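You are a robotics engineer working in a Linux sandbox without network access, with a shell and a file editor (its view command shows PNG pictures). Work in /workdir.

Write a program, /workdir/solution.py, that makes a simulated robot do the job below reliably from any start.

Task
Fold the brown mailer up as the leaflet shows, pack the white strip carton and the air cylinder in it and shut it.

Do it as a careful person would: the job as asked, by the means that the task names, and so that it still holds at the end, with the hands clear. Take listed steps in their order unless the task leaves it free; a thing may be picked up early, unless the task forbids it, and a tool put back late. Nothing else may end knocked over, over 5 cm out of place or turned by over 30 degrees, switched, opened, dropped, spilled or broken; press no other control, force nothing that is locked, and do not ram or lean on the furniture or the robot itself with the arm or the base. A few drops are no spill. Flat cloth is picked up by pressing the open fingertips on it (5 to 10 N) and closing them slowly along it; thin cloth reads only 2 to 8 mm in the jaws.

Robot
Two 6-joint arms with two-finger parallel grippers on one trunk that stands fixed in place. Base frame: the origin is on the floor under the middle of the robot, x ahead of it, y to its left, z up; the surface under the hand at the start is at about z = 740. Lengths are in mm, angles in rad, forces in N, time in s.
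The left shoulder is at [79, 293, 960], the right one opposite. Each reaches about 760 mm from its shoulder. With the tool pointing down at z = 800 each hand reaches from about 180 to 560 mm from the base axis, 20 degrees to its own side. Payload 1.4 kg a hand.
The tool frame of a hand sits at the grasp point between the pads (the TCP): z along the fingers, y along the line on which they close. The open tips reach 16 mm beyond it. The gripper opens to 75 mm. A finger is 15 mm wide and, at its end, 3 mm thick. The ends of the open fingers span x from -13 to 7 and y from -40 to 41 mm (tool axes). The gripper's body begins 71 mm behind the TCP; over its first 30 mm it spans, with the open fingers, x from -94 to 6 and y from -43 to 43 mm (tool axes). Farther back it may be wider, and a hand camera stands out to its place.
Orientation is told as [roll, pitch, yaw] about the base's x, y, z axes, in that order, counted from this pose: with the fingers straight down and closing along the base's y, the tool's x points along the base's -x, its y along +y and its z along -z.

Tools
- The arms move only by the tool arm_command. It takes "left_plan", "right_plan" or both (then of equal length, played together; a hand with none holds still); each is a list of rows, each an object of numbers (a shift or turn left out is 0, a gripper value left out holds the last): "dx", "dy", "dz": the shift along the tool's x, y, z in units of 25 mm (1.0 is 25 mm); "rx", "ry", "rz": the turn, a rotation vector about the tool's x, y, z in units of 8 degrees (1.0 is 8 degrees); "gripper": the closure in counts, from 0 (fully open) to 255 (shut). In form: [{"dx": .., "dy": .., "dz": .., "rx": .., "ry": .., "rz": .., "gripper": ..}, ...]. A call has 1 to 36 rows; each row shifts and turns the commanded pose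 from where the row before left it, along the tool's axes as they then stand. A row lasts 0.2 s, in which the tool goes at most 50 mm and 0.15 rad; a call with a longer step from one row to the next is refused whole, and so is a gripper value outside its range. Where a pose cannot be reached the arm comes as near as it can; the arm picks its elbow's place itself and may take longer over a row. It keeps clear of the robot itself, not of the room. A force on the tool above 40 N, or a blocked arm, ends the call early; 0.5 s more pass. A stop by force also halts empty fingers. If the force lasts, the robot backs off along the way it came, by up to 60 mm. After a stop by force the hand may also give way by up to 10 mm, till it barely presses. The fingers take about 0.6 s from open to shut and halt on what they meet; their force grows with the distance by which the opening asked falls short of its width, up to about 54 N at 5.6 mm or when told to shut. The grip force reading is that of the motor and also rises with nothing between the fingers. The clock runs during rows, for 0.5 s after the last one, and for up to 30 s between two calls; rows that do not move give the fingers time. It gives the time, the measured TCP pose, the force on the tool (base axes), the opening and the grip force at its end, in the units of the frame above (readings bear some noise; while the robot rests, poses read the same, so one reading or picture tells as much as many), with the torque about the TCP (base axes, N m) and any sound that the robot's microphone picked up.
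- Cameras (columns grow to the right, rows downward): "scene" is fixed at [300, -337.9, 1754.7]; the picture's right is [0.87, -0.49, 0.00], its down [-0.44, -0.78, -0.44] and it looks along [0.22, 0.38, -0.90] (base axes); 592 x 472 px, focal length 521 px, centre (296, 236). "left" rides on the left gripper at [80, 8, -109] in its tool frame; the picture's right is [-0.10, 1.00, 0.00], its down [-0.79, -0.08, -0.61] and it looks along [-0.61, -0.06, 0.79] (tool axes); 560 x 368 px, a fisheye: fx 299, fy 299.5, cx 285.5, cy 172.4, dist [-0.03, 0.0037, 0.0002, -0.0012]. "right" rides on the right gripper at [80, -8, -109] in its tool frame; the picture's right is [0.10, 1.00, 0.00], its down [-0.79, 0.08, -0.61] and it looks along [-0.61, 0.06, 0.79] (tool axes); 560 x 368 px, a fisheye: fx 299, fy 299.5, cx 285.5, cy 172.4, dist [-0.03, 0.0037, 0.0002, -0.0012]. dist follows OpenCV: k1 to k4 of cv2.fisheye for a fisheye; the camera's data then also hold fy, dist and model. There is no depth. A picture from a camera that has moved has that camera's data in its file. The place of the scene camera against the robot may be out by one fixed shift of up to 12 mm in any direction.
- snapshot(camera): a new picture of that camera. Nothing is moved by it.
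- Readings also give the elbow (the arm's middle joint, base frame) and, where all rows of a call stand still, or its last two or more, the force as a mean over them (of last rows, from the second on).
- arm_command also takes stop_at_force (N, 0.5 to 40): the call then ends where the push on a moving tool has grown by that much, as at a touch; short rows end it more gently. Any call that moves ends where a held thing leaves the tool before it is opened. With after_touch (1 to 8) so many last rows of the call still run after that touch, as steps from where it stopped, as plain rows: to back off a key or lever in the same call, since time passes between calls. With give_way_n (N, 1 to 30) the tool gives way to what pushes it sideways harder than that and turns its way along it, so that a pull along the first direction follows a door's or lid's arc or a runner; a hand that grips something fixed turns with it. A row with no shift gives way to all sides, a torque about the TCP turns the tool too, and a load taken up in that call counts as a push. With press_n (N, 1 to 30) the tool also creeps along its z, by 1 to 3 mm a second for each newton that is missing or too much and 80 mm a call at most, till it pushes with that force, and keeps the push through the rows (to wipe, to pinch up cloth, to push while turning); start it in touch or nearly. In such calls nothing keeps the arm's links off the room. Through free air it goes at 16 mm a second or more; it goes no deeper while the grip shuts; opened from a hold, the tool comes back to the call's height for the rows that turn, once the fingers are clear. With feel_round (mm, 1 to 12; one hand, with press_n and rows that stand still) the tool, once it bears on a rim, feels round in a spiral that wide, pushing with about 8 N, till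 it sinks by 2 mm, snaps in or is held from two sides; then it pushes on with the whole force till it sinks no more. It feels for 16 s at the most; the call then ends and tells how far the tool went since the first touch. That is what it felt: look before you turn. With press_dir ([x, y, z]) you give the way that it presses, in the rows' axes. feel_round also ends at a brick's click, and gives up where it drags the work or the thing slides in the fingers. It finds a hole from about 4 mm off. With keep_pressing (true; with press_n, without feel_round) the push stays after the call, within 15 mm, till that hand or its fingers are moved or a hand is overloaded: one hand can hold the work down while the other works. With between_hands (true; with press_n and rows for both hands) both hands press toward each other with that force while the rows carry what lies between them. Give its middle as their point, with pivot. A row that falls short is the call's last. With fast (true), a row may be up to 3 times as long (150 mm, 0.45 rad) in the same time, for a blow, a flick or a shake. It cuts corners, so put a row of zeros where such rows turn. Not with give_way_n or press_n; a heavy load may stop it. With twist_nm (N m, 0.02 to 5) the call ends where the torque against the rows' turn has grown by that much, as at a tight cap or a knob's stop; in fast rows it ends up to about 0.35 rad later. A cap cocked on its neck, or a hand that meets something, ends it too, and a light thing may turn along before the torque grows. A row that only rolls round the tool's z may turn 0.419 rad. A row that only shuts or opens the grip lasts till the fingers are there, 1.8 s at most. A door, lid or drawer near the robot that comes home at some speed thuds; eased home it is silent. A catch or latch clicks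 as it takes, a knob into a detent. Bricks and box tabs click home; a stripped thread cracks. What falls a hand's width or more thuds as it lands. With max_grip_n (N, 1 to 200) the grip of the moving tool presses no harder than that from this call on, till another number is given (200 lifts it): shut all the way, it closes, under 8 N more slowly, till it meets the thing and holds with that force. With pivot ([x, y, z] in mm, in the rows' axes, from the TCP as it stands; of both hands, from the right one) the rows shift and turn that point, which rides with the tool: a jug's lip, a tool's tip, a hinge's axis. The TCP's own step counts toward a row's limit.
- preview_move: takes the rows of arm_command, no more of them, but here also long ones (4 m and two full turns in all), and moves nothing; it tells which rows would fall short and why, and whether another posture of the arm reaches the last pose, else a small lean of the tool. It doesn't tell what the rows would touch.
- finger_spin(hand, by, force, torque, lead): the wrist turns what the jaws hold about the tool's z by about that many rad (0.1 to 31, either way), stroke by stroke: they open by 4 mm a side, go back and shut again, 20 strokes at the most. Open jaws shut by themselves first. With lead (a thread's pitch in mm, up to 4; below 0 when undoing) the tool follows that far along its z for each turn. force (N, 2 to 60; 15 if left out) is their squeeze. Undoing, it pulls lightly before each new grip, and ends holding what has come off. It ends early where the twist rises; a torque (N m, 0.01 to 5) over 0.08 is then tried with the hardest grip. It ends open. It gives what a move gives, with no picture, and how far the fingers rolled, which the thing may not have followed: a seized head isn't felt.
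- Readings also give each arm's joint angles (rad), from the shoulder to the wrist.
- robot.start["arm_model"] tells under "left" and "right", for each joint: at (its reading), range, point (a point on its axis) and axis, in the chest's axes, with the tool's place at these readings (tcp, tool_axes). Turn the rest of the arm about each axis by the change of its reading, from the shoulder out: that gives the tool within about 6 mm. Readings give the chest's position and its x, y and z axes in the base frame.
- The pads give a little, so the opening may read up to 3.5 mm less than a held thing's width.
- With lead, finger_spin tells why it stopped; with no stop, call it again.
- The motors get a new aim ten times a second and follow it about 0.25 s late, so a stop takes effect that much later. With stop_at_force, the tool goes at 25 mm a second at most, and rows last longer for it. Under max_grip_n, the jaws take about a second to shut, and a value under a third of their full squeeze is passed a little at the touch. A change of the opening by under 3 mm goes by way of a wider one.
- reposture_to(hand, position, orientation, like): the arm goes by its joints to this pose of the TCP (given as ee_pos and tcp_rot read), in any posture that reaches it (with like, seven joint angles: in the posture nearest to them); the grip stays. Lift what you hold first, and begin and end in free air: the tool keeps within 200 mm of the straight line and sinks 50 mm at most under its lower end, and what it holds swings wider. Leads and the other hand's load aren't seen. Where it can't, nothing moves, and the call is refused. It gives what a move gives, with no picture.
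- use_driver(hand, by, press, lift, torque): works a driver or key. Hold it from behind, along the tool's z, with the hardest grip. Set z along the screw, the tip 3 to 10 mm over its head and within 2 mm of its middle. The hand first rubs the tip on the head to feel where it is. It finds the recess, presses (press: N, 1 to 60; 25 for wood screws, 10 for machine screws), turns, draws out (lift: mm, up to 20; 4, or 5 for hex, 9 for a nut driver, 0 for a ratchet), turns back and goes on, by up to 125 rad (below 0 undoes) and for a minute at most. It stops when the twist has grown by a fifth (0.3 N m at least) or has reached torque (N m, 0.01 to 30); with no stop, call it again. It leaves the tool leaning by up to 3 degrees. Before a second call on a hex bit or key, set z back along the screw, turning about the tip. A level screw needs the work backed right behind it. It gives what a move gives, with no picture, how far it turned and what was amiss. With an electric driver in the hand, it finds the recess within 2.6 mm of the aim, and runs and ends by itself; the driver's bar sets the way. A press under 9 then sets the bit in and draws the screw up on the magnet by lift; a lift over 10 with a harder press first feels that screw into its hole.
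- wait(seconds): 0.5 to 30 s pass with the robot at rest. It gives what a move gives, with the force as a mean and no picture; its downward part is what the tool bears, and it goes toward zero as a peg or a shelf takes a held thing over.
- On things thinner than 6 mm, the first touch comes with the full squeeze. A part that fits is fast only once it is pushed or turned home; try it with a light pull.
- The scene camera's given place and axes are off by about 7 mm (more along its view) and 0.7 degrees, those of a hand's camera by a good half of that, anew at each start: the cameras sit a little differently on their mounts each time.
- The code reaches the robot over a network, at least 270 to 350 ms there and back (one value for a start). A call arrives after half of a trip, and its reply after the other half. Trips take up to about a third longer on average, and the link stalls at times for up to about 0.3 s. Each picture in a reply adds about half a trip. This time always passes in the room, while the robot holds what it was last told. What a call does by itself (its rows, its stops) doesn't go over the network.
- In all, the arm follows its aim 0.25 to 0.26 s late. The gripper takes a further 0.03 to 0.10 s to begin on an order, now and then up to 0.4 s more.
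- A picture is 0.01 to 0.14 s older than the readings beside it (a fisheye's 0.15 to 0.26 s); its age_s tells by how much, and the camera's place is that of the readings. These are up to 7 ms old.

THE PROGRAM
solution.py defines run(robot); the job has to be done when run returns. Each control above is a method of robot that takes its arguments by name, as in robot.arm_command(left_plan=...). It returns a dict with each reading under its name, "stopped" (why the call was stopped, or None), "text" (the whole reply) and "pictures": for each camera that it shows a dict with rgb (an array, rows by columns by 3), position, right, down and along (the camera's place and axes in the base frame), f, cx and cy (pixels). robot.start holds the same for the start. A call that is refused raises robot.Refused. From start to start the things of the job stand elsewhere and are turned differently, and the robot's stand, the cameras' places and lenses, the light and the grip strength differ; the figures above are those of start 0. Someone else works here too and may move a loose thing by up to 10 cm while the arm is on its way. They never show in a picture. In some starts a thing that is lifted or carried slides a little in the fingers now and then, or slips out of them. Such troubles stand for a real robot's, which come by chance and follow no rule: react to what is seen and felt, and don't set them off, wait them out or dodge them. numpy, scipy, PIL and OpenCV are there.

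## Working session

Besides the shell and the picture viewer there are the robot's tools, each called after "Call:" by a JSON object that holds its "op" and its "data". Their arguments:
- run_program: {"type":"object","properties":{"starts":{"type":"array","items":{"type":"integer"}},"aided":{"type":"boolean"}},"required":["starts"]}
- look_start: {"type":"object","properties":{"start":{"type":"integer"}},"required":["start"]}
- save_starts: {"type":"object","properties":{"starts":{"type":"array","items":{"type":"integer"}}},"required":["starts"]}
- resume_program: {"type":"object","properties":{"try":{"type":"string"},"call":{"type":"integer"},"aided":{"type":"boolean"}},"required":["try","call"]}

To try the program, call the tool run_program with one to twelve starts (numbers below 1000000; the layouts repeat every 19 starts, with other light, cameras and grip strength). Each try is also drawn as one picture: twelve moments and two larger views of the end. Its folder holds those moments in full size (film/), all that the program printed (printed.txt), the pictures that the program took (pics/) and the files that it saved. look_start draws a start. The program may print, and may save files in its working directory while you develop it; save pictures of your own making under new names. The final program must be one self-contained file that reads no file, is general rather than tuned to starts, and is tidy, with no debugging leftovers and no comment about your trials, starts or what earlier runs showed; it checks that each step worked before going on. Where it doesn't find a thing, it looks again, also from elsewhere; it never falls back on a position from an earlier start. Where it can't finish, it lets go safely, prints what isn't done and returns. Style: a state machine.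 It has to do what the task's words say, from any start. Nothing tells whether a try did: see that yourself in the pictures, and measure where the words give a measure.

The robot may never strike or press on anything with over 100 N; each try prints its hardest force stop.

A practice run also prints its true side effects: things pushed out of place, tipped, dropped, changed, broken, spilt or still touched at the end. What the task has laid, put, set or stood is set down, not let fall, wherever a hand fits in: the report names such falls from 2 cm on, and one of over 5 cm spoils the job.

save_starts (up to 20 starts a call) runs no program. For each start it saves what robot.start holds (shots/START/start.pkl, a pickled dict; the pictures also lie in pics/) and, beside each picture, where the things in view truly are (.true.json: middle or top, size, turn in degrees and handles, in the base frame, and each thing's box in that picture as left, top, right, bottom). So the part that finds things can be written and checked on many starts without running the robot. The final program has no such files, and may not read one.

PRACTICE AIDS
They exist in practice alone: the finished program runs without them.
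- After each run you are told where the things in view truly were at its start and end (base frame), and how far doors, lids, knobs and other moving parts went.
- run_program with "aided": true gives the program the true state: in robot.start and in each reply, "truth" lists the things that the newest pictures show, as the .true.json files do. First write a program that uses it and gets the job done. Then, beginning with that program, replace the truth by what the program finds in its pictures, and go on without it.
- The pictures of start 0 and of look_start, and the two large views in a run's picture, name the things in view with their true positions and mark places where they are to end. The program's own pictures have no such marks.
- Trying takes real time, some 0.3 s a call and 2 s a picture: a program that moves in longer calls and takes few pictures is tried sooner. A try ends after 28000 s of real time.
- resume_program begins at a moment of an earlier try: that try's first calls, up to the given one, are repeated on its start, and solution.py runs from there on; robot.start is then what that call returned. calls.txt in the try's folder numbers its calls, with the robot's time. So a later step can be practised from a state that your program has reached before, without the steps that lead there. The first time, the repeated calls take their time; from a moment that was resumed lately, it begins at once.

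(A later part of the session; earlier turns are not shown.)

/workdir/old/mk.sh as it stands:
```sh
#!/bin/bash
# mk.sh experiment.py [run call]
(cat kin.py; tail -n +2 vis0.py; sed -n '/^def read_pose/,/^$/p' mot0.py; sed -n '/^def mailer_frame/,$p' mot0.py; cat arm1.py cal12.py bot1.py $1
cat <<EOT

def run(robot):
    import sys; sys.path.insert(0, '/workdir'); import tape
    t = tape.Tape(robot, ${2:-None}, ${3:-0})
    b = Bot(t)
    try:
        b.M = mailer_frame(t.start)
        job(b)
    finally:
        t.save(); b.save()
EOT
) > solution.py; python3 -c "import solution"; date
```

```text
TROUBLE 391 flap the card is not in the left hand [('flap', 1617), ('check_pinch', 1286)]
TROUBLE 405 flap the card is not in the left hand [('flap', 1617), ('check_pinch', 1286)]
TROUBLE 419 flap the card is not in the left hand [('flap', 1617), ('check_pinch', 1286)]
TROUBLE 433 flap the card is not in the left hand [('flap', 1617), ('check_pinch', 1286)]
TROUBLE 447 flap the card is not in the left hand [('flap', 1617), ('check_pinch', 1286)]
TROUBLE 461 flap the card is not in the left hand [('flap', 1617), ('check_pinch', 1286)]
TROUBLE 475 flap the card is not in the left hand [('flap', 1617), ('check_pinch', 1286)]
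TROUBLE 496 flap the card is not in the left hand [('flap', 1617), ('check_pinch', 1286)]
TROUBLE 510 flap the card is not in the left hand [('flap', 1617), ('check_pinch', 1286)]
END flap t=1333 ['M(385,-4,-4.0)', 'LBe=90', 'LFe=90', 'Li=102', 'Lo=90', 'Lt=77', 'Lw=84']

start 29: the program ran to its end; ended at 248 s after 84 calls; force stops 0; side effects: none; picture: runs/057_start29/film.png
truly, at the start (base frame, mm): brown mailer middle [421.0, -210.0, 741.0], turned -72.0 degrees; white strip carton middle [613.0, -381.0, 750.0], turned 14.0 degrees; brown mailer inside top [425.0, -209.0, 743.0], turned -72.0 degrees; air cylinder middle [569.0, 239.0, 749.0], turned 120.0 degrees; leaflet middle [345.0, 511.0, 873.0], turned 180.0 degrees; brown mailer front wall middle [335.0, -238.0, 741.0], turned to 0.0 degrees (shut 90.0, open 0.0); brown mailer right front ear middle [375.0, -358.0, 741.0], turned to -0.0 degrees (shut 90.0, open 0.0); brown mailer left front ear middle [298.0, -117.0, 741.0], turned to -0.0 degrees (shut 90.0, open 0.0); brown mailer right outer wall middle [462.0, -339.0, 741.0], turned to -0.0 degrees (shut 90.0, open 0.0); brown mailer left outer wall middle [380.0, -82.0, 741.0], turned to -0.0 degrees (shut 90.0, open 0.0); brown mailer right wall top middle [473.0, -372.0, 741.0], turned to 0.0 degrees (shut 90.0, open 0.0); brown mailer left wall top middle [369.0, -49.0, 741.0], turned to 0.0 degrees (shut 90.0, open 0.0); brown mailer back wall middle [507.0, -183.0, 741.0], turned to -0.0 degrees (shut 90.0, open 0.0); brown mailer right inner wall middle [483.0, -405.0, 741.0], turned to 0.0 degrees (shut 90.0, open 0.0); brown mailer right back ear middle [544.0, -303.0, 741.0], turned to 0.0 degrees (shut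 90.0, open 0.0); brown mailer left inner wall middle [359.0, -16.0, 741.0], turned to 0.0 degrees (shut 90.0, open 0.0)
truly, at the end (base frame, mm): brown mailer middle [421.0, -210.0, 741.0], turned -72.0 degrees; white strip carton middle [613.0, -381.0, 750.0], turned 14.0 degrees; brown mailer inside top [425.0, -209.0, 743.0], turned -72.0 degrees; air cylinder middle [569.0, 239.0, 749.0], turned 120.0 degrees; leaflet middle [345.0, 511.0, 873.0], turned 180.0 degrees; brown mailer right front ear middle [375.0, -358.0, 741.0], turned to -0.0 degrees (shut 90.0, open 0.0); red plug gauge middle [532.0, -558.0, 782.0], turned -90.0 degrees; green plug gauge middle [532.0, -628.0, 782.0], turned -90.0 degrees; brown mailer right inner wall middle [483.0, -405.0, 741.0], turned to 0.0 degrees (shut 90.0, open 0.0); brown mailer right wall top middle [473.0, -372.0, 741.0], turned to 0.0 degrees (shut 90.0, open 0.0)
truly, parts that move: brown mailer front wall turns from 90 (shut) to 0 (open) degrees: 0 at the start, 0 to 0 on the way, 0 at the end; brown mailer right front ear turns from 90 (shut) to 0 (open) degrees: -0 at the start, -0 to -0 on the way, -0 at the end; brown mailer left front ear turns from 90 (shut) to 0 (open) degrees: -0 at the start, -0 to -0 on the way, -0 at the end; brown mailer right outer wall turns from 90 (shut) to 0 (open) degrees: -0 at the start, -0 to -0 on the way, -0 at the end; brown mailer left outer wall turns from 90 (shut) to 0 (open) degrees: -0 at the start, -0 to -0 on the way, -0 at the end; brown mailer right wall top turns from 90 (shut) to 0 (open) degrees: 0 at the start, 0 to 0 on the way, 0 at the end; brown mailer left wall top turns from 90 (shut) to 0 (open) degrees: 0 at the start, 0 to 0 on the way, 0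 at the end; brown mailer back wall turns from 90 (shut) to 0 (open) degrees: -0 at the start, -0 to -0 on the way, -0 at the end
TROUBLE 37 clear_table there is no room for the carton [('clear_table', 1159), ('parking', 1173)]
TROUBLE 42 clear_table there is no room for the carton [('clear_table', 1159), ('parking', 1173)]
TROUBLE 47 clear_table there is no room for the carton [('clear_table', 1159), ('parking', 1173)]
TROUBLE 52 clear_table there is no room for the carton [('clear_table', 1159), ('parking', 1173)]
TROUBLE 57 clear_table there is no room for the carton [('clear_table', 1159), ('parking', 1173)]
TROUBLE 62 clear_table there is no room for the carton [('clear_table', 1159), ('parking', 1173)]
TROUBLE 67 clear_table there is no room for the carton [('clear_table', 1159), ('parking', 1173)]
TROUBLE 72 clear_table there is no room for the carton [('clear_table', 1159), ('parking', 1173)]
TROUBLE 77 clear_table there is no room for the carton [('clear_table', 1159), ('parking', 1173)]
TROUBLE 82 clear_table there is no room for the carton [('clear_table', 1159), ('parking', 1173)]
END clear_table t=248 ['M(421,-210,18.0)']

start 30: the program ran to its end; ended at 739 s after 271 calls; force stops 0; side effects: none; picture: runs/057_start30/film.png
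truly, at the start (base frame, mm): brown mailer middle [433.0, -60.0, 741.0], turned -119.0 degrees; white strip carton middle [460.0, -418.0, 750.0], turned 128.0 degrees; brown mailer inside top [436.0, -62.0, 743.0], turned -119.0 degrees; air cylinder middle [467.0, 251.0, 749.0], turned 15.0 degrees; leaflet middle [345.0, 511.0, 873.0], turned 180.0 degrees; brown mailer right wall top middle [350.0, -208.0, 741.0], turned to 0.0 degrees (shut 90.0, open 0.0); brown mailer right inner wall middle [334.0, -238.0, 741.0], turned to 0.0 degrees (shut 90.0, open 0.0); brown mailer right outer wall middle [367.0, -178.0, 741.0], turned to -0.0 degrees (shut 90.0, open 0.0); brown mailer right front ear middle [293.0, -127.0, 741.0], turned to -0.0 degrees (shut 90.0, open 0.0); brown mailer right back ear middle [449.0, -213.0, 741.0], turned to 0.0 degrees (shut 90.0, open 0.0); brown mailer front wall middle [354.0, -16.0, 741.0], turned to 0.0 degrees (shut 90.0, open 0.0); brown mailer right lid wing middle [534.0, -248.0, 741.0], turned to 0.0 degrees (shut 90.0, open 0.0); brown mailer back wall middle [512.0, -104.0, 741.0], turned to -0.0 degrees (shut 90.0, open 0.0); brown mailer lid middle [590.0, -147.0, 741.0], turned to -0.0 degrees (shut 90.0, open 0.0); brown mailer left outer wall middle [498.0, 58.0, 741.0], turned to -0.0 degrees (shut 90.0, open 0.0); brown mailer left front ear middle [416.0, 94.0, 741.0], turned to -0.0 degrees (shut 90.0, open 0.0)
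truly, at the end (base frame, mm): brown mailer middle [410.0, 57.0, 799.0], turned -95.0 degrees; white strip carton middle [460.0, -418.0, 750.0], turned 128.0 degrees; brown mailer inside top [412.0, 56.0, 796.0], turned -95.0 degrees; air cylinder middle [577.0, 296.0, 749.0], turned -49.0 degrees; leaflet middle [348.0, 526.0, 873.0], turned -177.0 degrees; brown mailer left front ear middle [443.0, 155.0, 844.0], turned to 86.6 degrees (shut 90.0, open 0.0); brown mailer left wall top middle [473.0, 195.0, 811.0], turned to 35.6 degrees (shut 90.0, open 0.0); brown mailer left outer wall middle [445.0, 178.0, 805.0], turned to 50.2 degrees (shut 90.0, open 0.0); brown mailer left inner wall middle [484.0, 166.0, 815.0], turned to 73.4 degrees (shut 90.0, open 0.0); red plug gauge middle [532.0, -558.0, 782.0], turned -90.0 degrees; green plug gauge middle [532.0, -628.0, 782.0], turned -90.0 degrees; brown mailer left back ear middle [463.0, 154.0, 768.0], turned to 86.1 degrees (shut 90.0, open 0.0); brown mailer front wall middle [425.0, 55.0, 868.0], turned to 81.3 degrees (shut 90.0, open 0.0)
truly, parts that move: brown mailer right wall top turns from 90 (shut) to 0 (open) degrees: 0 at the start, 0 to 0.8 on the way, 0.2 at the end; brown mailer right inner wall turns from 90 (shut) to 0 (open) degrees: 0 at the start, 0 to 0.6 on the way, 0.4 at the end; brown mailer right outer wall turns from 90 (shut) to 0 (open) degrees: -0 at the start, -0.2 to 0.7 on the way, -0.2 at the end; brown mailer right front ear turns from 90 (shut) to 0 (open) degrees: -0 at the start, -4.4 to 146.8 on the way, 86.1 at the end; brown mailer right back ear turns from 90 (shut) to 0 (open) degrees: 0 at the start, -9.1 to 133.7 on the way, 78 at the end; brown mailer front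 wall turns from 90 (shut) to 0 (open) degrees: 0 at the start, 0 to 136.8 on the way, 81.3 at the end; brown mailer right lid wing turns from 90 (shut) to 0 (open) degrees: 0 at the start, 0 to 0.5 on the way, 0.5 at the end; brown mailer back wall turns from 90 (shut) to 0 (open) degrees: -0 at the start, -0 to 139.2 on the way, 76 at the end
TROUBLE 227 roll_side left a move was cut short (stopped in row 11 (left hand): the arm was blocked; the commanded pose is now  [('roll_side', 1524), ('latch', 1536), ('move', 914)]
END roll_side left t=739 ['M(410,57,-5.0 t76 z58)', 'F=81', 'LBe=86', 'LFe=87', 'Li=73', 'Lo=50', 'Lt=36']

start 32: the program ran to its end; ended at 1264 s after 533 calls; force stops 0; side effects: none; picture: runs/057_start32/film.png
truly, at the start (base frame, mm): brown mailer middle [237.0, -3.0, 741.0], turned -84.0 degrees; white strip carton middle [483.0, -280.0, 750.0], turned -22.0 degrees; brown mailer inside top [241.0, -2.0, 743.0], turned -84.0 degrees; air cylinder middle [222.0, 322.0, 749.0], turned -94.0 degrees; red plug gauge middle [382.0, -458.0, 782.0], turned -90.0 degrees; green plug gauge middle [382.0, -528.0, 782.0], turned -90.0 degrees; brown mailer left back ear middle [312.0, 132.0, 741.0], turned to 0.0 degrees (shut 90.0, open 0.0); brown mailer left wall top middle [218.0, 166.0, 741.0], turned to 0.0 degrees (shut 90.0, open 0.0); brown mailer left outer wall middle [222.0, 131.0, 741.0], turned to -0.0 degrees (shut 90.0, open 0.0); brown mailer left inner wall middle [215.0, 200.0, 741.0], turned to 0.0 degrees (shut 90.0, open 0.0); yellow oil bottle middle [412.0, -602.0, 790.0], turned -90.0 degrees; brown mailer left lid wing middle [403.0, 131.0, 741.0], turned to 0.0 degrees (shut 90.0, open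 0.0); brown mailer back wall middle [327.0, 7.0, 741.0], turned to -0.0 degrees (shut 90.0, open 0.0); brown mailer left front ear middle [134.0, 113.0, 741.0], turned to -0.0 degrees (shut 90.0, open 0.0); brown mailer lid middle [415.0, 16.0, 741.0], turned to -0.0 degrees (shut 90.0, open 0.0); brown mailer front wall middle [147.0, -13.0, 741.0], turned to 0.0 degrees (shut 90.0, open 0.0)
truly, at the end (base frame, mm): brown mailer middle [397.0, 13.0, 741.0], turned -88.0 degrees; white strip carton middle [426.0, 4.0, 753.0], turned 87.0 degrees; brown mailer inside top [401.0, 13.0, 743.0], turned -88.0 degrees; air cylinder middle [190.0, 363.0, 749.0], turned -96.0 degrees; green plug gauge middle [382.0, -528.0, 782.0], turned -90.0 degrees; red plug gauge middle [382.0, -458.0, 782.0], turned -90.0 degrees; leaflet middle [195.0, 611.0, 873.0], turned 180.0 degrees; yellow oil bottle middle [412.0, -602.0, 790.0], turned -90.0 degrees; brown mailer left lid wing middle [458.0, 130.0, 862.0], turned to 1.2 degrees (shut 90.0, open 0.0); brown mailer left wall top middle [394.0, 113.0, 805.0], turned to 80.4 degrees (shut 90.0, open 0.0); brown mailer left front ear middle [358.0, 112.0, 774.0], turned to 89.5 degrees (shut 90.0, open 0.0); brown mailer left outer wall middle [394.0, 116.0, 773.0], turned to 89.6 degrees (shut 90.0, open 0.0); brown mailer left inner wall middle [394.0, 109.0, 775.0], turned to 98.9 degrees (shut 90.0, open 0.0); brown mailer tuck flap middle [462.0, 15.0, 947.0], turned to -0.8 degrees (shut 90.0, open 0.0)
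truly, parts that move: brown mailer left back ear turns from 90 (shut) to 0 (open) degrees: 0 at the start, -10.3 to 150.7 on the way, 89.5 at the end; brown mailer left wall top turns from 90 (shut) to 0 (open) degrees: 0 at the start, 0 to 81.1 on the way, 80.4 at the end; brown mailer left outer wall turns from 90 (shut) to 0 (open) degrees: -0 at the start, -0 to 90.4 on the way, 89.6 at the end; brown mailer left inner wall turns from 90 (shut) to 0 (open) degrees: 0 at the start, 0 to 131.7 on the way, 98.9 at the end; brown mailer left lid wing turns from 90 (shut) to 0 (open) degrees: 0 at the start, -0.1 to 2.6 on the way, 1.2 at the end; brown mailer back wall turns from 90 (shut) to 0 (open) degrees: -0 at the start, -0 to 139.8 on the way, 83.9 at the end; brown mailer left front ear turns from 90 (shut) to 0 (open) degrees: -0 at the start, -8 to 148 on the way, 89.5 at the end; brown mailer lid turns from 90 (shut) to 0 (open) degrees: -0 at the start, -0 to 23.1 on the way, 6.6 at the end
TROUBLE 405 pack cylinder a pose is out of the left arm's reach (row 1 (row 1: the arm would meet the robot's body; short by 2 [('pack', 1553), ('transfer', 1127), ('pick', 1090)]
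TROUBLE 421 pack cylinder row 1 steps farther than a row can; nothing moved [('pack', 1553), ('transfer', 1127), ('pick', 1079)]
TROUBLE 434 pack cylinder a pose is out of the left arm's reach (row 5 (row 5: the arm would meet the robot's body; short by 2 [('pack', 1553), ('transfer', 1127), ('pick', 1079)]
TROUBLE 447 pack cylinder a pose is out of the left arm's reach (row 5 (row 5: the arm would meet the robot's body; short by 2 [('pack', 1553), ('transfer', 1127), ('pick', 1079)]
TROUBLE 460 pack cylinder a pose is out of the left arm's reach (row 5 (row 5: the arm would meet the robot's body; short by 2 [('pack', 1553), ('transfer', 1127), ('pick', 1079)]
TROUBLE 473 pack cylinder a pose is out of the left arm's reach (row 5 (row 5: the arm would meet the robot's body; short by 3 [('pack', 1553), ('transfer', 1127), ('pick', 1079)]
TROUBLE 486 pack cylinder a pose is out of the left arm's reach (row 5 (row 5: the arm would meet the robot's body; short by 2 [('pack', 1553), ('transfer', 1127), ('pick', 1079)]
TROUBLE 499 pack cylinder a pose is out of the left arm's reach (row 5 (row 5: the arm would meet the robot's body; short by 2 [('pack', 1553), ('transfer', 1127), ('pick', 1079)]
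TROUBLE 512 pack cylinder a pose is out of the left arm's reach (row 5 (row 5: the arm would meet the robot's body; short by 2 [('pack', 1553), ('transfer', 1127), ('pick', 1079)]
TROUBLE 525 pack cylinder a pose is out of the left arm's reach (row 5 (row 5: the arm would meet the robot's body; short by 2 [('pack', 1553), ('transfer', 1127), ('pick', 1079)]
END pack cylinder t=1264 ['M(397,13,2.0)', 'flap=-1', 'LBe=90', 'LFe=90', 'Li=99', 'Lo=90', 'Lt=80', 'Lw=1']

start 34: the program ran to its end; ended at 947 s after 362 calls; force stops 0; side effects: none; picture: runs/057_start34/film.png
truly, at the start (base frame, mm): brown mailer middle [398.0, 80.0, 741.0], turned -59.0 degrees; white strip carton middle [493.0, -311.0, 750.0], turned 63.0 degrees; brown mailer inside top [401.0, 82.0, 743.0], turned -59.0 degrees; air cylinder middle [455.0, 320.0, 749.0], turned 66.0 degrees; green plug gauge middle [482.0, -528.0, 782.0], turned -90.0 degrees; red plug gauge middle [482.0, -458.0, 782.0], turned -90.0 degrees; leaflet middle [295.0, 611.0, 873.0], turned 180.0 degrees; yellow oil bottle middle [512.0, -602.0, 790.0], turned -90.0 degrees; brown mailer left inner wall middle [292.0, 254.0, 741.0], turned to 0.0 degrees (shut 90.0, open 0.0); brown mailer left wall top middle [310.0, 225.0, 741.0], turned to 0.0 degrees (shut 90.0, open 0.0); brown mailer left back ear middle [409.0, 234.0, 741.0], turned to 0.0 degrees (shut 90.0, open 0.0); brown mailer left outer wall middle [328.0, 195.0, 741.0], turned to -0.0 degrees (shut 90.0, open 0.0); brown mailer left lid wing middle [492.0, 272.0, 741.0], turned to 0.0 degrees (shut 90.0, open 0.0); brown mailer left front ear middle [256.0, 142.0, 741.0], turned to -0.0 degrees (shut 90.0, open 0.0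)
truly, at the end (base frame, mm): brown mailer middle [285.0, 190.0, 799.0], turned -113.0 degrees; white strip carton middle [556.0, -311.0, 750.0], turned 26.0 degrees; brown mailer inside top [287.0, 189.0, 795.0], turned -113.0 degrees; air cylinder middle [576.0, 356.0, 749.0], turned 1.0 degrees; brown mailer left front ear middle [345.0, 274.0, 843.0], turned to 86.8 degrees (shut 90.0, open 0.0); brown mailer left wall top middle [388.0, 301.0, 813.0], turned to 37.1 degrees (shut 90.0, open 0.0); brown mailer left outer wall middle [355.0, 294.0, 805.0], turned to 51.3 degrees (shut 90.0, open 0.0); brown mailer left inner wall middle [388.0, 269.0, 816.0], turned to 73.4 degrees (shut 90.0, open 0.0); brown mailer front wall middle [297.0, 185.0, 868.0], turned to 82.3 degrees (shut 90.0, open 0.0); leaflet middle [295.0, 611.0, 873.0], turned 180.0 degrees; brown mailer left back ear middle [367.0, 266.0, 768.0], turned to 84.8 degrees (shut 90.0, open 0.0); green plug gauge middle [482.0, -528.0, 782.0], turned -90.0 degrees; red plug gauge middle [482.0, -458.0, 782.0], turned -90.0 degrees; brown mailer left lid wing middle [456.0, 242.0, 748.0], turned to 0.6 degrees (shut 90.0, open 0.0); brown mailer right front ear middle [265.0, 88.0, 843.0], turned to 85.7 degrees (shut 90.0, open 0.0); yellow oil bottle middle [512.0, -602.0, 790.0], turned -90.0 degrees
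truly, parts that move: brown mailer left inner wall turns from 90 (shut) to 0 (open) degrees: 0 at the start, 0 to 131.3 on the way, 73.4 at the end; brown mailer left wall top turns from 90 (shut) to 0 (open) degrees: 0 at the start, 0 to 69.8 on the way, 37.1 at the end; brown mailer left back ear turns from 90 (shut) to 0 (open) degrees: 0 at the start, -8.3 to 143.8 on the way, 84.8 at the end; brown mailer left outer wall turns from 90 (shut) to 0 (open) degrees: -0 at the start, -0 to 90.4 on the way, 51.3 at the end; brown mailer left lid wing turns from 90 (shut) to 0 (open) degrees: 0 at the start, 0 to 4 on the way, 0.6 at the end; brown mailer left front ear turns from 90 (shut) to 0 (open) degrees: -0 at the start, -10 to 149.2 on the way, 86.8 at the end; brown mailer back wall turns from 90 (shut) to 0 (open) degrees: -0 at the start, -0 to 138.9 on the way, 82 at the end; brown mailer lid turns from 90 (shut) to 0 (open) degrees: -0 at the start, -0 to 24.2 on the way, 6.7 at the end
TROUBLE 230 roll_side left a move was cut short (stopped in row 4 (left hand): the arm was blocked (hand on something outside); [('roll_side', 1524), ('latch', 1536), ('move', 914)]
TROUBLE 275 roll_side left a move was cut short (stopped in row 4 (left hand): the arm was blocked (hand on something outside); [('roll_side', 1524), ('latch', 1536), ('move', 914)]
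TROUBLE 332 roll_side left the mailer does not look as it should [('roll_side', 1525), ('review', 1390), ('see', 957)]
END roll_side left t=947 ['M(285,190,-23.0 t75 z58)', 'F=82', 'LBe=85', 'LFe=87', 'Li=73', 'Lo=51', 'Lt=37', 'Lw=1', 'RFe=86']

start 35: the program ran to its end; ended at 1239 s after 488 calls; force stops 0; side effects: none; picture: runs/057_start35/film.png
truly, at the start (base frame, mm): brown mailer middle [349.0, -28.0, 741.0], turned -73.0 degrees; white strip carton middle [549.0, -312.0, 750.0], turned -122.0 degrees; brown mailer inside top [353.0, -26.0, 743.0], turned -73.0 degrees; air cylinder middle [518.0, 346.0, 749.0], turned -21.0 degrees; leaflet middle [295.0, 561.0, 873.0], turned 180.0 degrees; brown mailer right front ear middle [301.0, -174.0, 741.0], turned to -0.0 degrees (shut 90.0, open 0.0); brown mailer front wall middle [263.0, -54.0, 741.0], turned to 0.0 degrees (shut 90.0, open 0.0); brown mailer right outer wall middle [388.0, -157.0, 741.0], turned to -0.0 degrees (shut 90.0, open 0.0); brown mailer right wall top middle [399.0, -190.0, 741.0], turned to 0.0 degrees (shut 90.0, open 0.0); brown mailer right inner wall middle [409.0, -223.0, 741.0], turned to 0.0 degrees (shut 90.0, open 0.0); brown mailer right back ear middle [471.0, -122.0, 741.0], turned to 0.0 degrees (shut 90.0, open 0.0); brown mailer back wall middle [436.0, -1.0, 741.0], turned to -0.0 degrees (shut 90.0, open 0.0); brown mailer left front ear middle [227.0, 67.0, 741.0], turned to -0.0 degrees (shut 90.0, open 0.0); brown mailer left outer wall middle [310.0, 102.0, 741.0], turned to -0.0 degrees (shut 90.0, open 0.0); brown mailer right lid wing middle [555.0, -85.0, 741.0], turned to 0.0 degrees (shut 90.0, open 0.0); brown mailer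 left back ear middle [397.0, 119.0, 741.0], turned to 0.0 degrees (shut 90.0, open 0.0)
truly, at the end (base frame, mm): brown mailer middle [341.0, 18.0, 741.0], turned -101.0 degrees; white strip carton middle [376.0, 15.0, 753.0], turned -101.0 degrees; brown mailer inside top [345.0, 17.0, 743.0], turned -101.0 degrees; air cylinder middle [321.0, 9.0, 752.0], turned -101.0 degrees; leaflet middle [295.0, 561.0, 873.0], turned 180.0 degrees; green plug gauge middle [482.0, -578.0, 782.0], turned -90.0 degrees; red plug gauge middle [482.0, -508.0, 782.0], turned -90.0 degrees; brown mailer left wall top middle [360.0, 117.0, 805.0], turned to 79.2 degrees (shut 90.0, open 0.0); brown mailer left front ear middle [325.0, 123.0, 774.0], turned to 89.5 degrees (shut 90.0, open 0.0); yellow oil bottle middle [512.0, -652.0, 790.0], turned -90.0 degrees; brown mailer left outer wall middle [361.0, 120.0, 773.0], turned to 89.6 degrees (shut 90.0, open 0.0); brown mailer left inner wall middle [359.0, 113.0, 775.0], turned to 100.0 degrees (shut 90.0, open 0.0); brown mailer left lid wing middle [364.0, 108.0, 779.0], turned to 89.1 degrees (shut 90.0, open 0.0); brown mailer left back ear middle [394.0, 110.0, 773.0], turned to 89.5 degrees (shut 90.0, open 0.0)
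truly, parts that move: brown mailer right front ear turns from 90 (shut) to 0 (open) degrees: -0 at the start, -9.1 to 146.3 on the way, 89.5 at the end; brown mailer front wall turns from 90 (shut) to 0 (open) degrees: 0 at the start, -0.4 to 139.2 on the way, 84 at the end; brown mailer right outer wall turns from 90 (shut) to 0 (open) degrees: -0 at the start, -0 to 90.5 on the way, 89.5 at the end; brown mailer right wall top turns from 90 (shut) to 0 (open) degrees: 0 at the start, 0 to 86 on the way, 85.7 at the end; brown mailer right inner wall turns from 90 (shut) to 0 (open) degrees: 0 at the start, -0.1 to 137 on the way, 93.6 at the end; brown mailer right back ear turns from 90 (shut) to 0 (open) degrees: 0 at the start, -13.4 to 136.9 on the way, 89.5 at the end; brown mailer back wall turns from 90 (shut) to 0 (open) degrees: -0 at the start, -0.1 to 141.3 on the way, 86.7 at the end; brown mailer left front ear turns from 90 (shut) to 0 (open) degrees: -0 at the start, -9.1 to 148 on the way, 89.5 at the end
END tuck t=1239 ['M(341,18,-11.0)', 'LBe=90', 'LFe=90', 'Li=100', 'Lo=90', 'Lt=79', 'Lw=89']

start 36: the program ran to its end; ended at 1573 s after 638 calls; force stops 0; side effects: none; picture: runs/057_start36/film.png
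truly, at the start (base frame, mm): brown mailer middle [298.0, -78.0, 741.0], turned -55.0 degrees; white strip carton middle [450.0, -396.0, 750.0], turned 138.0 degrees; brown mailer inside top [302.0, -76.0, 743.0], turned -55.0 degrees; air cylinder middle [353.0, 300.0, 749.0], turned 133.0 degrees; brown mailer left outer wall middle [222.0, 33.0, 741.0], turned to -0.0 degrees (shut 90.0, open 0.0); brown mailer left back ear middle [300.0, 76.0, 741.0], turned to 0.0 degrees (shut 90.0, open 0.0); brown mailer left wall top middle [202.0, 62.0, 741.0], turned to 0.0 degrees (shut 90.0, open 0.0); brown mailer left inner wall middle [182.0, 90.0, 741.0], turned to 0.0 degrees (shut 90.0, open 0.0); brown mailer back wall middle [373.0, -26.0, 741.0], turned to -0.0 degrees (shut 90.0, open 0.0); brown mailer left front ear middle [153.0, -25.0, 741.0], turned to -0.0 degrees (shut 90.0, open 0.0); brown mailer left lid wing middle [381.0, 119.0, 741.0], turned to 0.0 degrees (shut 90.0, open 0.0); brown mailer front wall middle [224.0, -129.0, 741.0], turned to 0.0 degrees (shut 90.0, open 0.0); brown mailer lid middle [446.0, 24.0, 741.0], turned to -0.0 degrees (shut 90.0, open 0.0); red plug gauge middle [432.0, -508.0, 782.0], turned -90.0 degrees; green plug gauge middle [432.0, -578.0, 782.0], turned -90.0 degrees; brown mailer right back ear middle [444.0, -131.0, 741.0], turned to 0.0 degrees (shut 90.0, open 0.0)
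truly, at the end (base frame, mm): brown mailer middle [477.0, -7.0, 741.0], turned -82.0 degrees; white strip carton middle [499.0, -2.0, 753.0], turned -82.0 degrees; air cylinder middle [444.0, -1.0, 752.0], turned 98.0 degrees; leaflet middle [245.0, 561.0, 873.0], turned 180.0 degrees; red plug gauge middle [432.0, -508.0, 782.0], turned -90.0 degrees; green plug gauge middle [432.0, -578.0, 782.0], turned -90.0 degrees; yellow oil bottle middle [462.0, -652.0, 790.0], turned -90.0 degrees; brown mailer left wall top middle [464.0, 93.0, 805.0], turned to 76.3 degrees (shut 90.0, open 0.0); brown mailer left lid wing middle [463.0, 85.0, 813.0], turned to 88.3 degrees (shut 90.0, open 0.0)
truly, parts that move: brown mailer left outer wall turns from 90 (shut) to 0 (open) degrees: -0 at the start, -0 to 90.5 on the way, 89.7 at the end; brown mailer left back ear turns from 90 (shut) to 0 (open) degrees: 0 at the start, -8.7 to 137.5 on the way, 89.5 at the end; brown mailer left wall top turns from 90 (shut) to 0 (open) degrees: 0 at the start, 0 to 80.7 on the way, 76.3 at the end; brown mailer left inner wall turns from 90 (shut) to 0 (open) degrees: 0 at the start, -0.1 to 126.7 on the way, 102.9 at the end; brown mailer back wall turns from 90 (shut) to 0 (open) degrees: -0 at the start, -0 to 139.1 on the way, 89 at the end; brown mailer left front ear turns from 90 (shut) to 0 (open) degrees: -0 at the start, -8.7 to 149.7 on the way, 89.6 at the end; brown mailer left lid wing turns from 90 (shut) to 0 (open) degrees: 0 at the start, 0 to 139.1 on the way, 88.3 at the end; brown mailer front wall turns from 90 (shut) to 0 (open) degrees: 0 at the start, 0 to 139.1 on the way, 83.3 at the end
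TROUBLE 291 roll_side right a move was cut short (stopped in row 5 (right hand): the arm was blocked (hand on something outside) [('roll_side', 1524), ('latch', 1536), ('move', 914)]
END tuck t=1573 ['M(477,-7,8.0)', 'Lt=76', 'Lw=88']

start 37: the program ran to its end; ended at 571 s after 228 calls; force stops 0; side effects: none; picture: runs/057_start37/film.png
truly, at the start (base frame, mm): brown mailer middle [398.0, 30.0, 742.0], turned -109.0 degrees; white strip carton middle [615.0, -351.0, 750.0], turned -3.0 degrees; brown mailer inside top [402.0, 29.0, 743.0], turned -109.0 degrees; air cylinder middle [395.0, 284.0, 751.0], turned 98.0 degrees; brown mailer left front ear middle [356.0, 179.0, 741.0], turned to -0.0 degrees (shut 90.0, open 0.0); brown mailer right inner wall middle [330.0, -163.0, 742.0], turned to 0.0 degrees (shut 90.0, open 0.0); brown mailer right wall top middle [342.0, -130.0, 742.0], turned to -0.0 degrees (shut 90.0, open 0.0); brown mailer right outer wall middle [353.0, -97.0, 742.0], turned to -0.0 degrees (shut 90.0, open 0.0); brown mailer left outer wall middle [443.0, 157.0, 741.0], turned to -0.0 degrees (shut 90.0, open 0.0); brown mailer left wall top middle [455.0, 190.0, 741.0], turned to 0.0 degrees (shut 90.0, open 0.0); brown mailer right back ear middle [440.0, -119.0, 742.0], turned to -0.0 degrees (shut 90.0, open 0.0); brown mailer left inner wall middle [466.0, 222.0, 741.0], turned to 0.0 degrees (shut 90.0, open 0.0); brown mailer front wall middle [313.0, 60.0, 741.0], turned to 0.0 degrees (shut 90.0, open 0.0); brown mailer right front ear middle [272.0, -59.0, 741.0], turned to 0.0 degrees (shut 90.0, open 0.0); brown mailer left back ear middle [524.0, 119.0, 742.0], turned to 0.0 degrees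 (shut 90.0, open 0.0); brown mailer right lid wing middle [530.0, -139.0, 741.0], turned to 0.0 degrees (shut 90.0, open 0.0)
truly, at the end (base frame, mm): brown mailer middle [333.0, -49.0, 741.0], turned 8.0 degrees; white strip carton middle [615.0, -351.0, 750.0], turned -3.0 degrees; brown mailer inside top [333.0, -45.0, 743.0], turned 8.0 degrees; air cylinder middle [554.0, 323.0, 749.0], turned 154.0 degrees; leaflet middle [345.0, 561.0, 873.0], turned 180.0 degrees; brown mailer tuck flap middle [298.0, 196.0, 823.0], turned to -0.1 degrees (shut 90.0, open 0.0); brown mailer lid middle [309.0, 120.0, 787.0], turned to 5.6 degrees (shut 90.0, open 0.0); brown mailer right lid wing middle [423.0, 137.0, 787.0], turned to 0.0 degrees (shut 90.0, open 0.0); red plug gauge middle [532.0, -508.0, 782.0], turned -90.0 degrees; green plug gauge middle [532.0, -578.0, 782.0], turned -90.0 degrees; brown mailer left lid wing middle [194.0, 104.0, 787.0], turned to -1.4 degrees (shut 90.0, open 0.0); yellow oil bottle middle [562.0, -652.0, 790.0], turned -90.0 degrees
truly, parts that move: brown mailer left front ear turns from 90 (shut) to 0 (open) degrees: -0 at the start, -0 to -0 on the way, 0 at the end; brown mailer right inner wall turns from 90 (shut) to 0 (open) degrees: 0 at the start, 0 to 0 on the way, -0 at the end; brown mailer right wall top turns from 90 (shut) to 0 (open) degrees: -0 at the start, -0 to 0.3 on the way, 0.2 at the end; brown mailer right outer wall turns from 90 (shut) to 0 (open) degrees: -0 at the start, -0 to 0.1 on the way, 0.1 at the end; brown mailer left outer wall turns from 90 (shut) to 0 (open) degrees: -0 at the start, -0.7 to -0 on the way, -0.7 at the end; brown mailer left wall top turns from 90 (shut) to 0 (open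) degrees: 0 at the start, 0 to 0.2 on the way, 0.1 at the end; brown mailer right back ear turns from 90 (shut) to 0 (open) degrees: -0 at the start, -0 to 0.1 on the way, 0 at the end; brown mailer left inner wall turns from 90 (shut) to 0 (open) degrees: 0 at the start, 0 to 0.1 on the way, 0 at the end
TROUBLE 102 back_wall a pose is out of the left arm's reach (row 6 (row 6: the arm would meet the robot's body; short by 2 [('back_wall', 1319), ('move', 914), ('go', 368)]
TROUBLE 115 back_wall a pose is out of the left arm's reach (row 11 (row 11: the arm would meet the robot's body; short by [('back_wall', 1319), ('move', 914), ('go', 368)]
TROUBLE 128 back_wall a pose is out of the left arm's reach (row 11 (row 11: the arm would meet the robot's body; short by [('back_wall', 1319), ('move', 914), ('go', 368)]
TROUBLE 141 back_wall a pose is out of the left arm's reach (row 11 (row 11: the arm would meet the robot's body; short by [('back_wall', 1319), ('move', 914), ('go', 368)]
TROUBLE 154 back_wall a pose is out of the left arm's reach (row 11 (row 11: the arm would meet the robot's body; short by [('back_wall', 1319), ('move', 914), ('go', 368)]
TROUBLE 167 back_wall a pose is out of the left arm's reach (row 11 (row 11: the arm would meet the robot's body; short by [('back_wall', 1319), ('move', 914), ('go', 368)]
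TROUBLE 180 back_wall a pose is out of the left arm's reach (row 11 (row 11: the arm would meet the robot's body; short by [('back_wall', 1319), ('move', 914), ('go', 368)]
TROUBLE 193 back_wall a pose is out of the left arm's reach (row 11 (row 11: the arm would meet the robot's body; short by [('back_wall', 1319), ('move', 914), ('go', 368)]
TROUBLE 207 back_wall a pose is out of the left arm's reach (row 1 (row 1: the arm would meet the robot's body; short by 4 [('back_wall', 1319), ('move', 914), ('go', 368)]
TROUBLE 220 back_wall a pose is out of the left arm's reach (row 11 (row 11: the arm would meet the robot's body; short by [('back_wall', 1319), ('move', 914), ('go', 368)]
END back_wall t=571 ['M(333,-49,98.0)', 'Lw=-1', 'lid=6']
```

```bash
cd /workdir; ls; wc -l src/*; cat mk.sh tr.sh lt.sh; ls runs | tail -15
```

```text
__pycache__
arm1.py
bot1.py
box.py
cal12.py
ck.py
ed1.py
edit.py
geo.py
hl.py
kin.py
lib0.py
low.pkl
lp.py
lt.sh
mk.sh
mont.py
mont2.py
mot0.py
old
oor.py
p1.py
p2.py
p3.py
p4.py
p5.py
p6.py
p7.py
p8.py
ph.py
pics
plan.py
runs
shots
solution.py
src
start0
t1.py
tape.py
tr.sh
v1.py
vis0.py
  141 src/a_geo.py
  301 src/b_arm.py
   35 src/c_box.py
  331 src/d_see.py
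   97 src/dev.py
  874 src/e_job.py
 1779 total
#!/bin/bash
# mk.sh FIRST LAST [run call]   (- for none)
q() { [ "$1" = "-" ] && echo None || echo "'$1'"; }
(cat src/[a-y]_*.py | sed 's/#% //'; cat src/dev.py; [ -f src/over.py ] && cat src/over.py
echo "FIRST=$(q "$1"); LAST=$(q "$2"); RESUME=${3:+('$3',$4)}${3:+ or }None") > solution.py; python3 -c "import solution"; date
#!/bin/bash
# tr.sh DIR FROM [N] [width]
sed -n "/^== .* $2/,\$p" runs/$1*/trace.txt | head -${3:-60} | cut -c1-${4:-200}
#!/bin/bash
# compact view of roll/latch
sed -n "/^== .* roll_side $2/,\$p" runs/$1*/trace.txt | grep -v 'hold:\|#[0-9]* scene$\|stand_asi\|anchor\|let_go' | head -${3:-60} | sed -E 's/stopped: stopped in row ([0-9]+) \((left|right) hand\): the held.*/HELD\1/; s/(left|right) hand out of reach.*/OOR/; s/ [LR][FB]e=[0-9]+(~[0-9]+\/[0-9?]+)?//g; s/heard: (click(, click)?) heard.*/\1/; s/roll_side:/r/; s/latch:/L/' | cut -c1-150
056_start5
056_start7
056_start9
057_start19
057_start22
057_start25
057_start27
057_start28
057_start29
057_start30
057_start32
057_start34
057_start35
057_start36
057_start37
```

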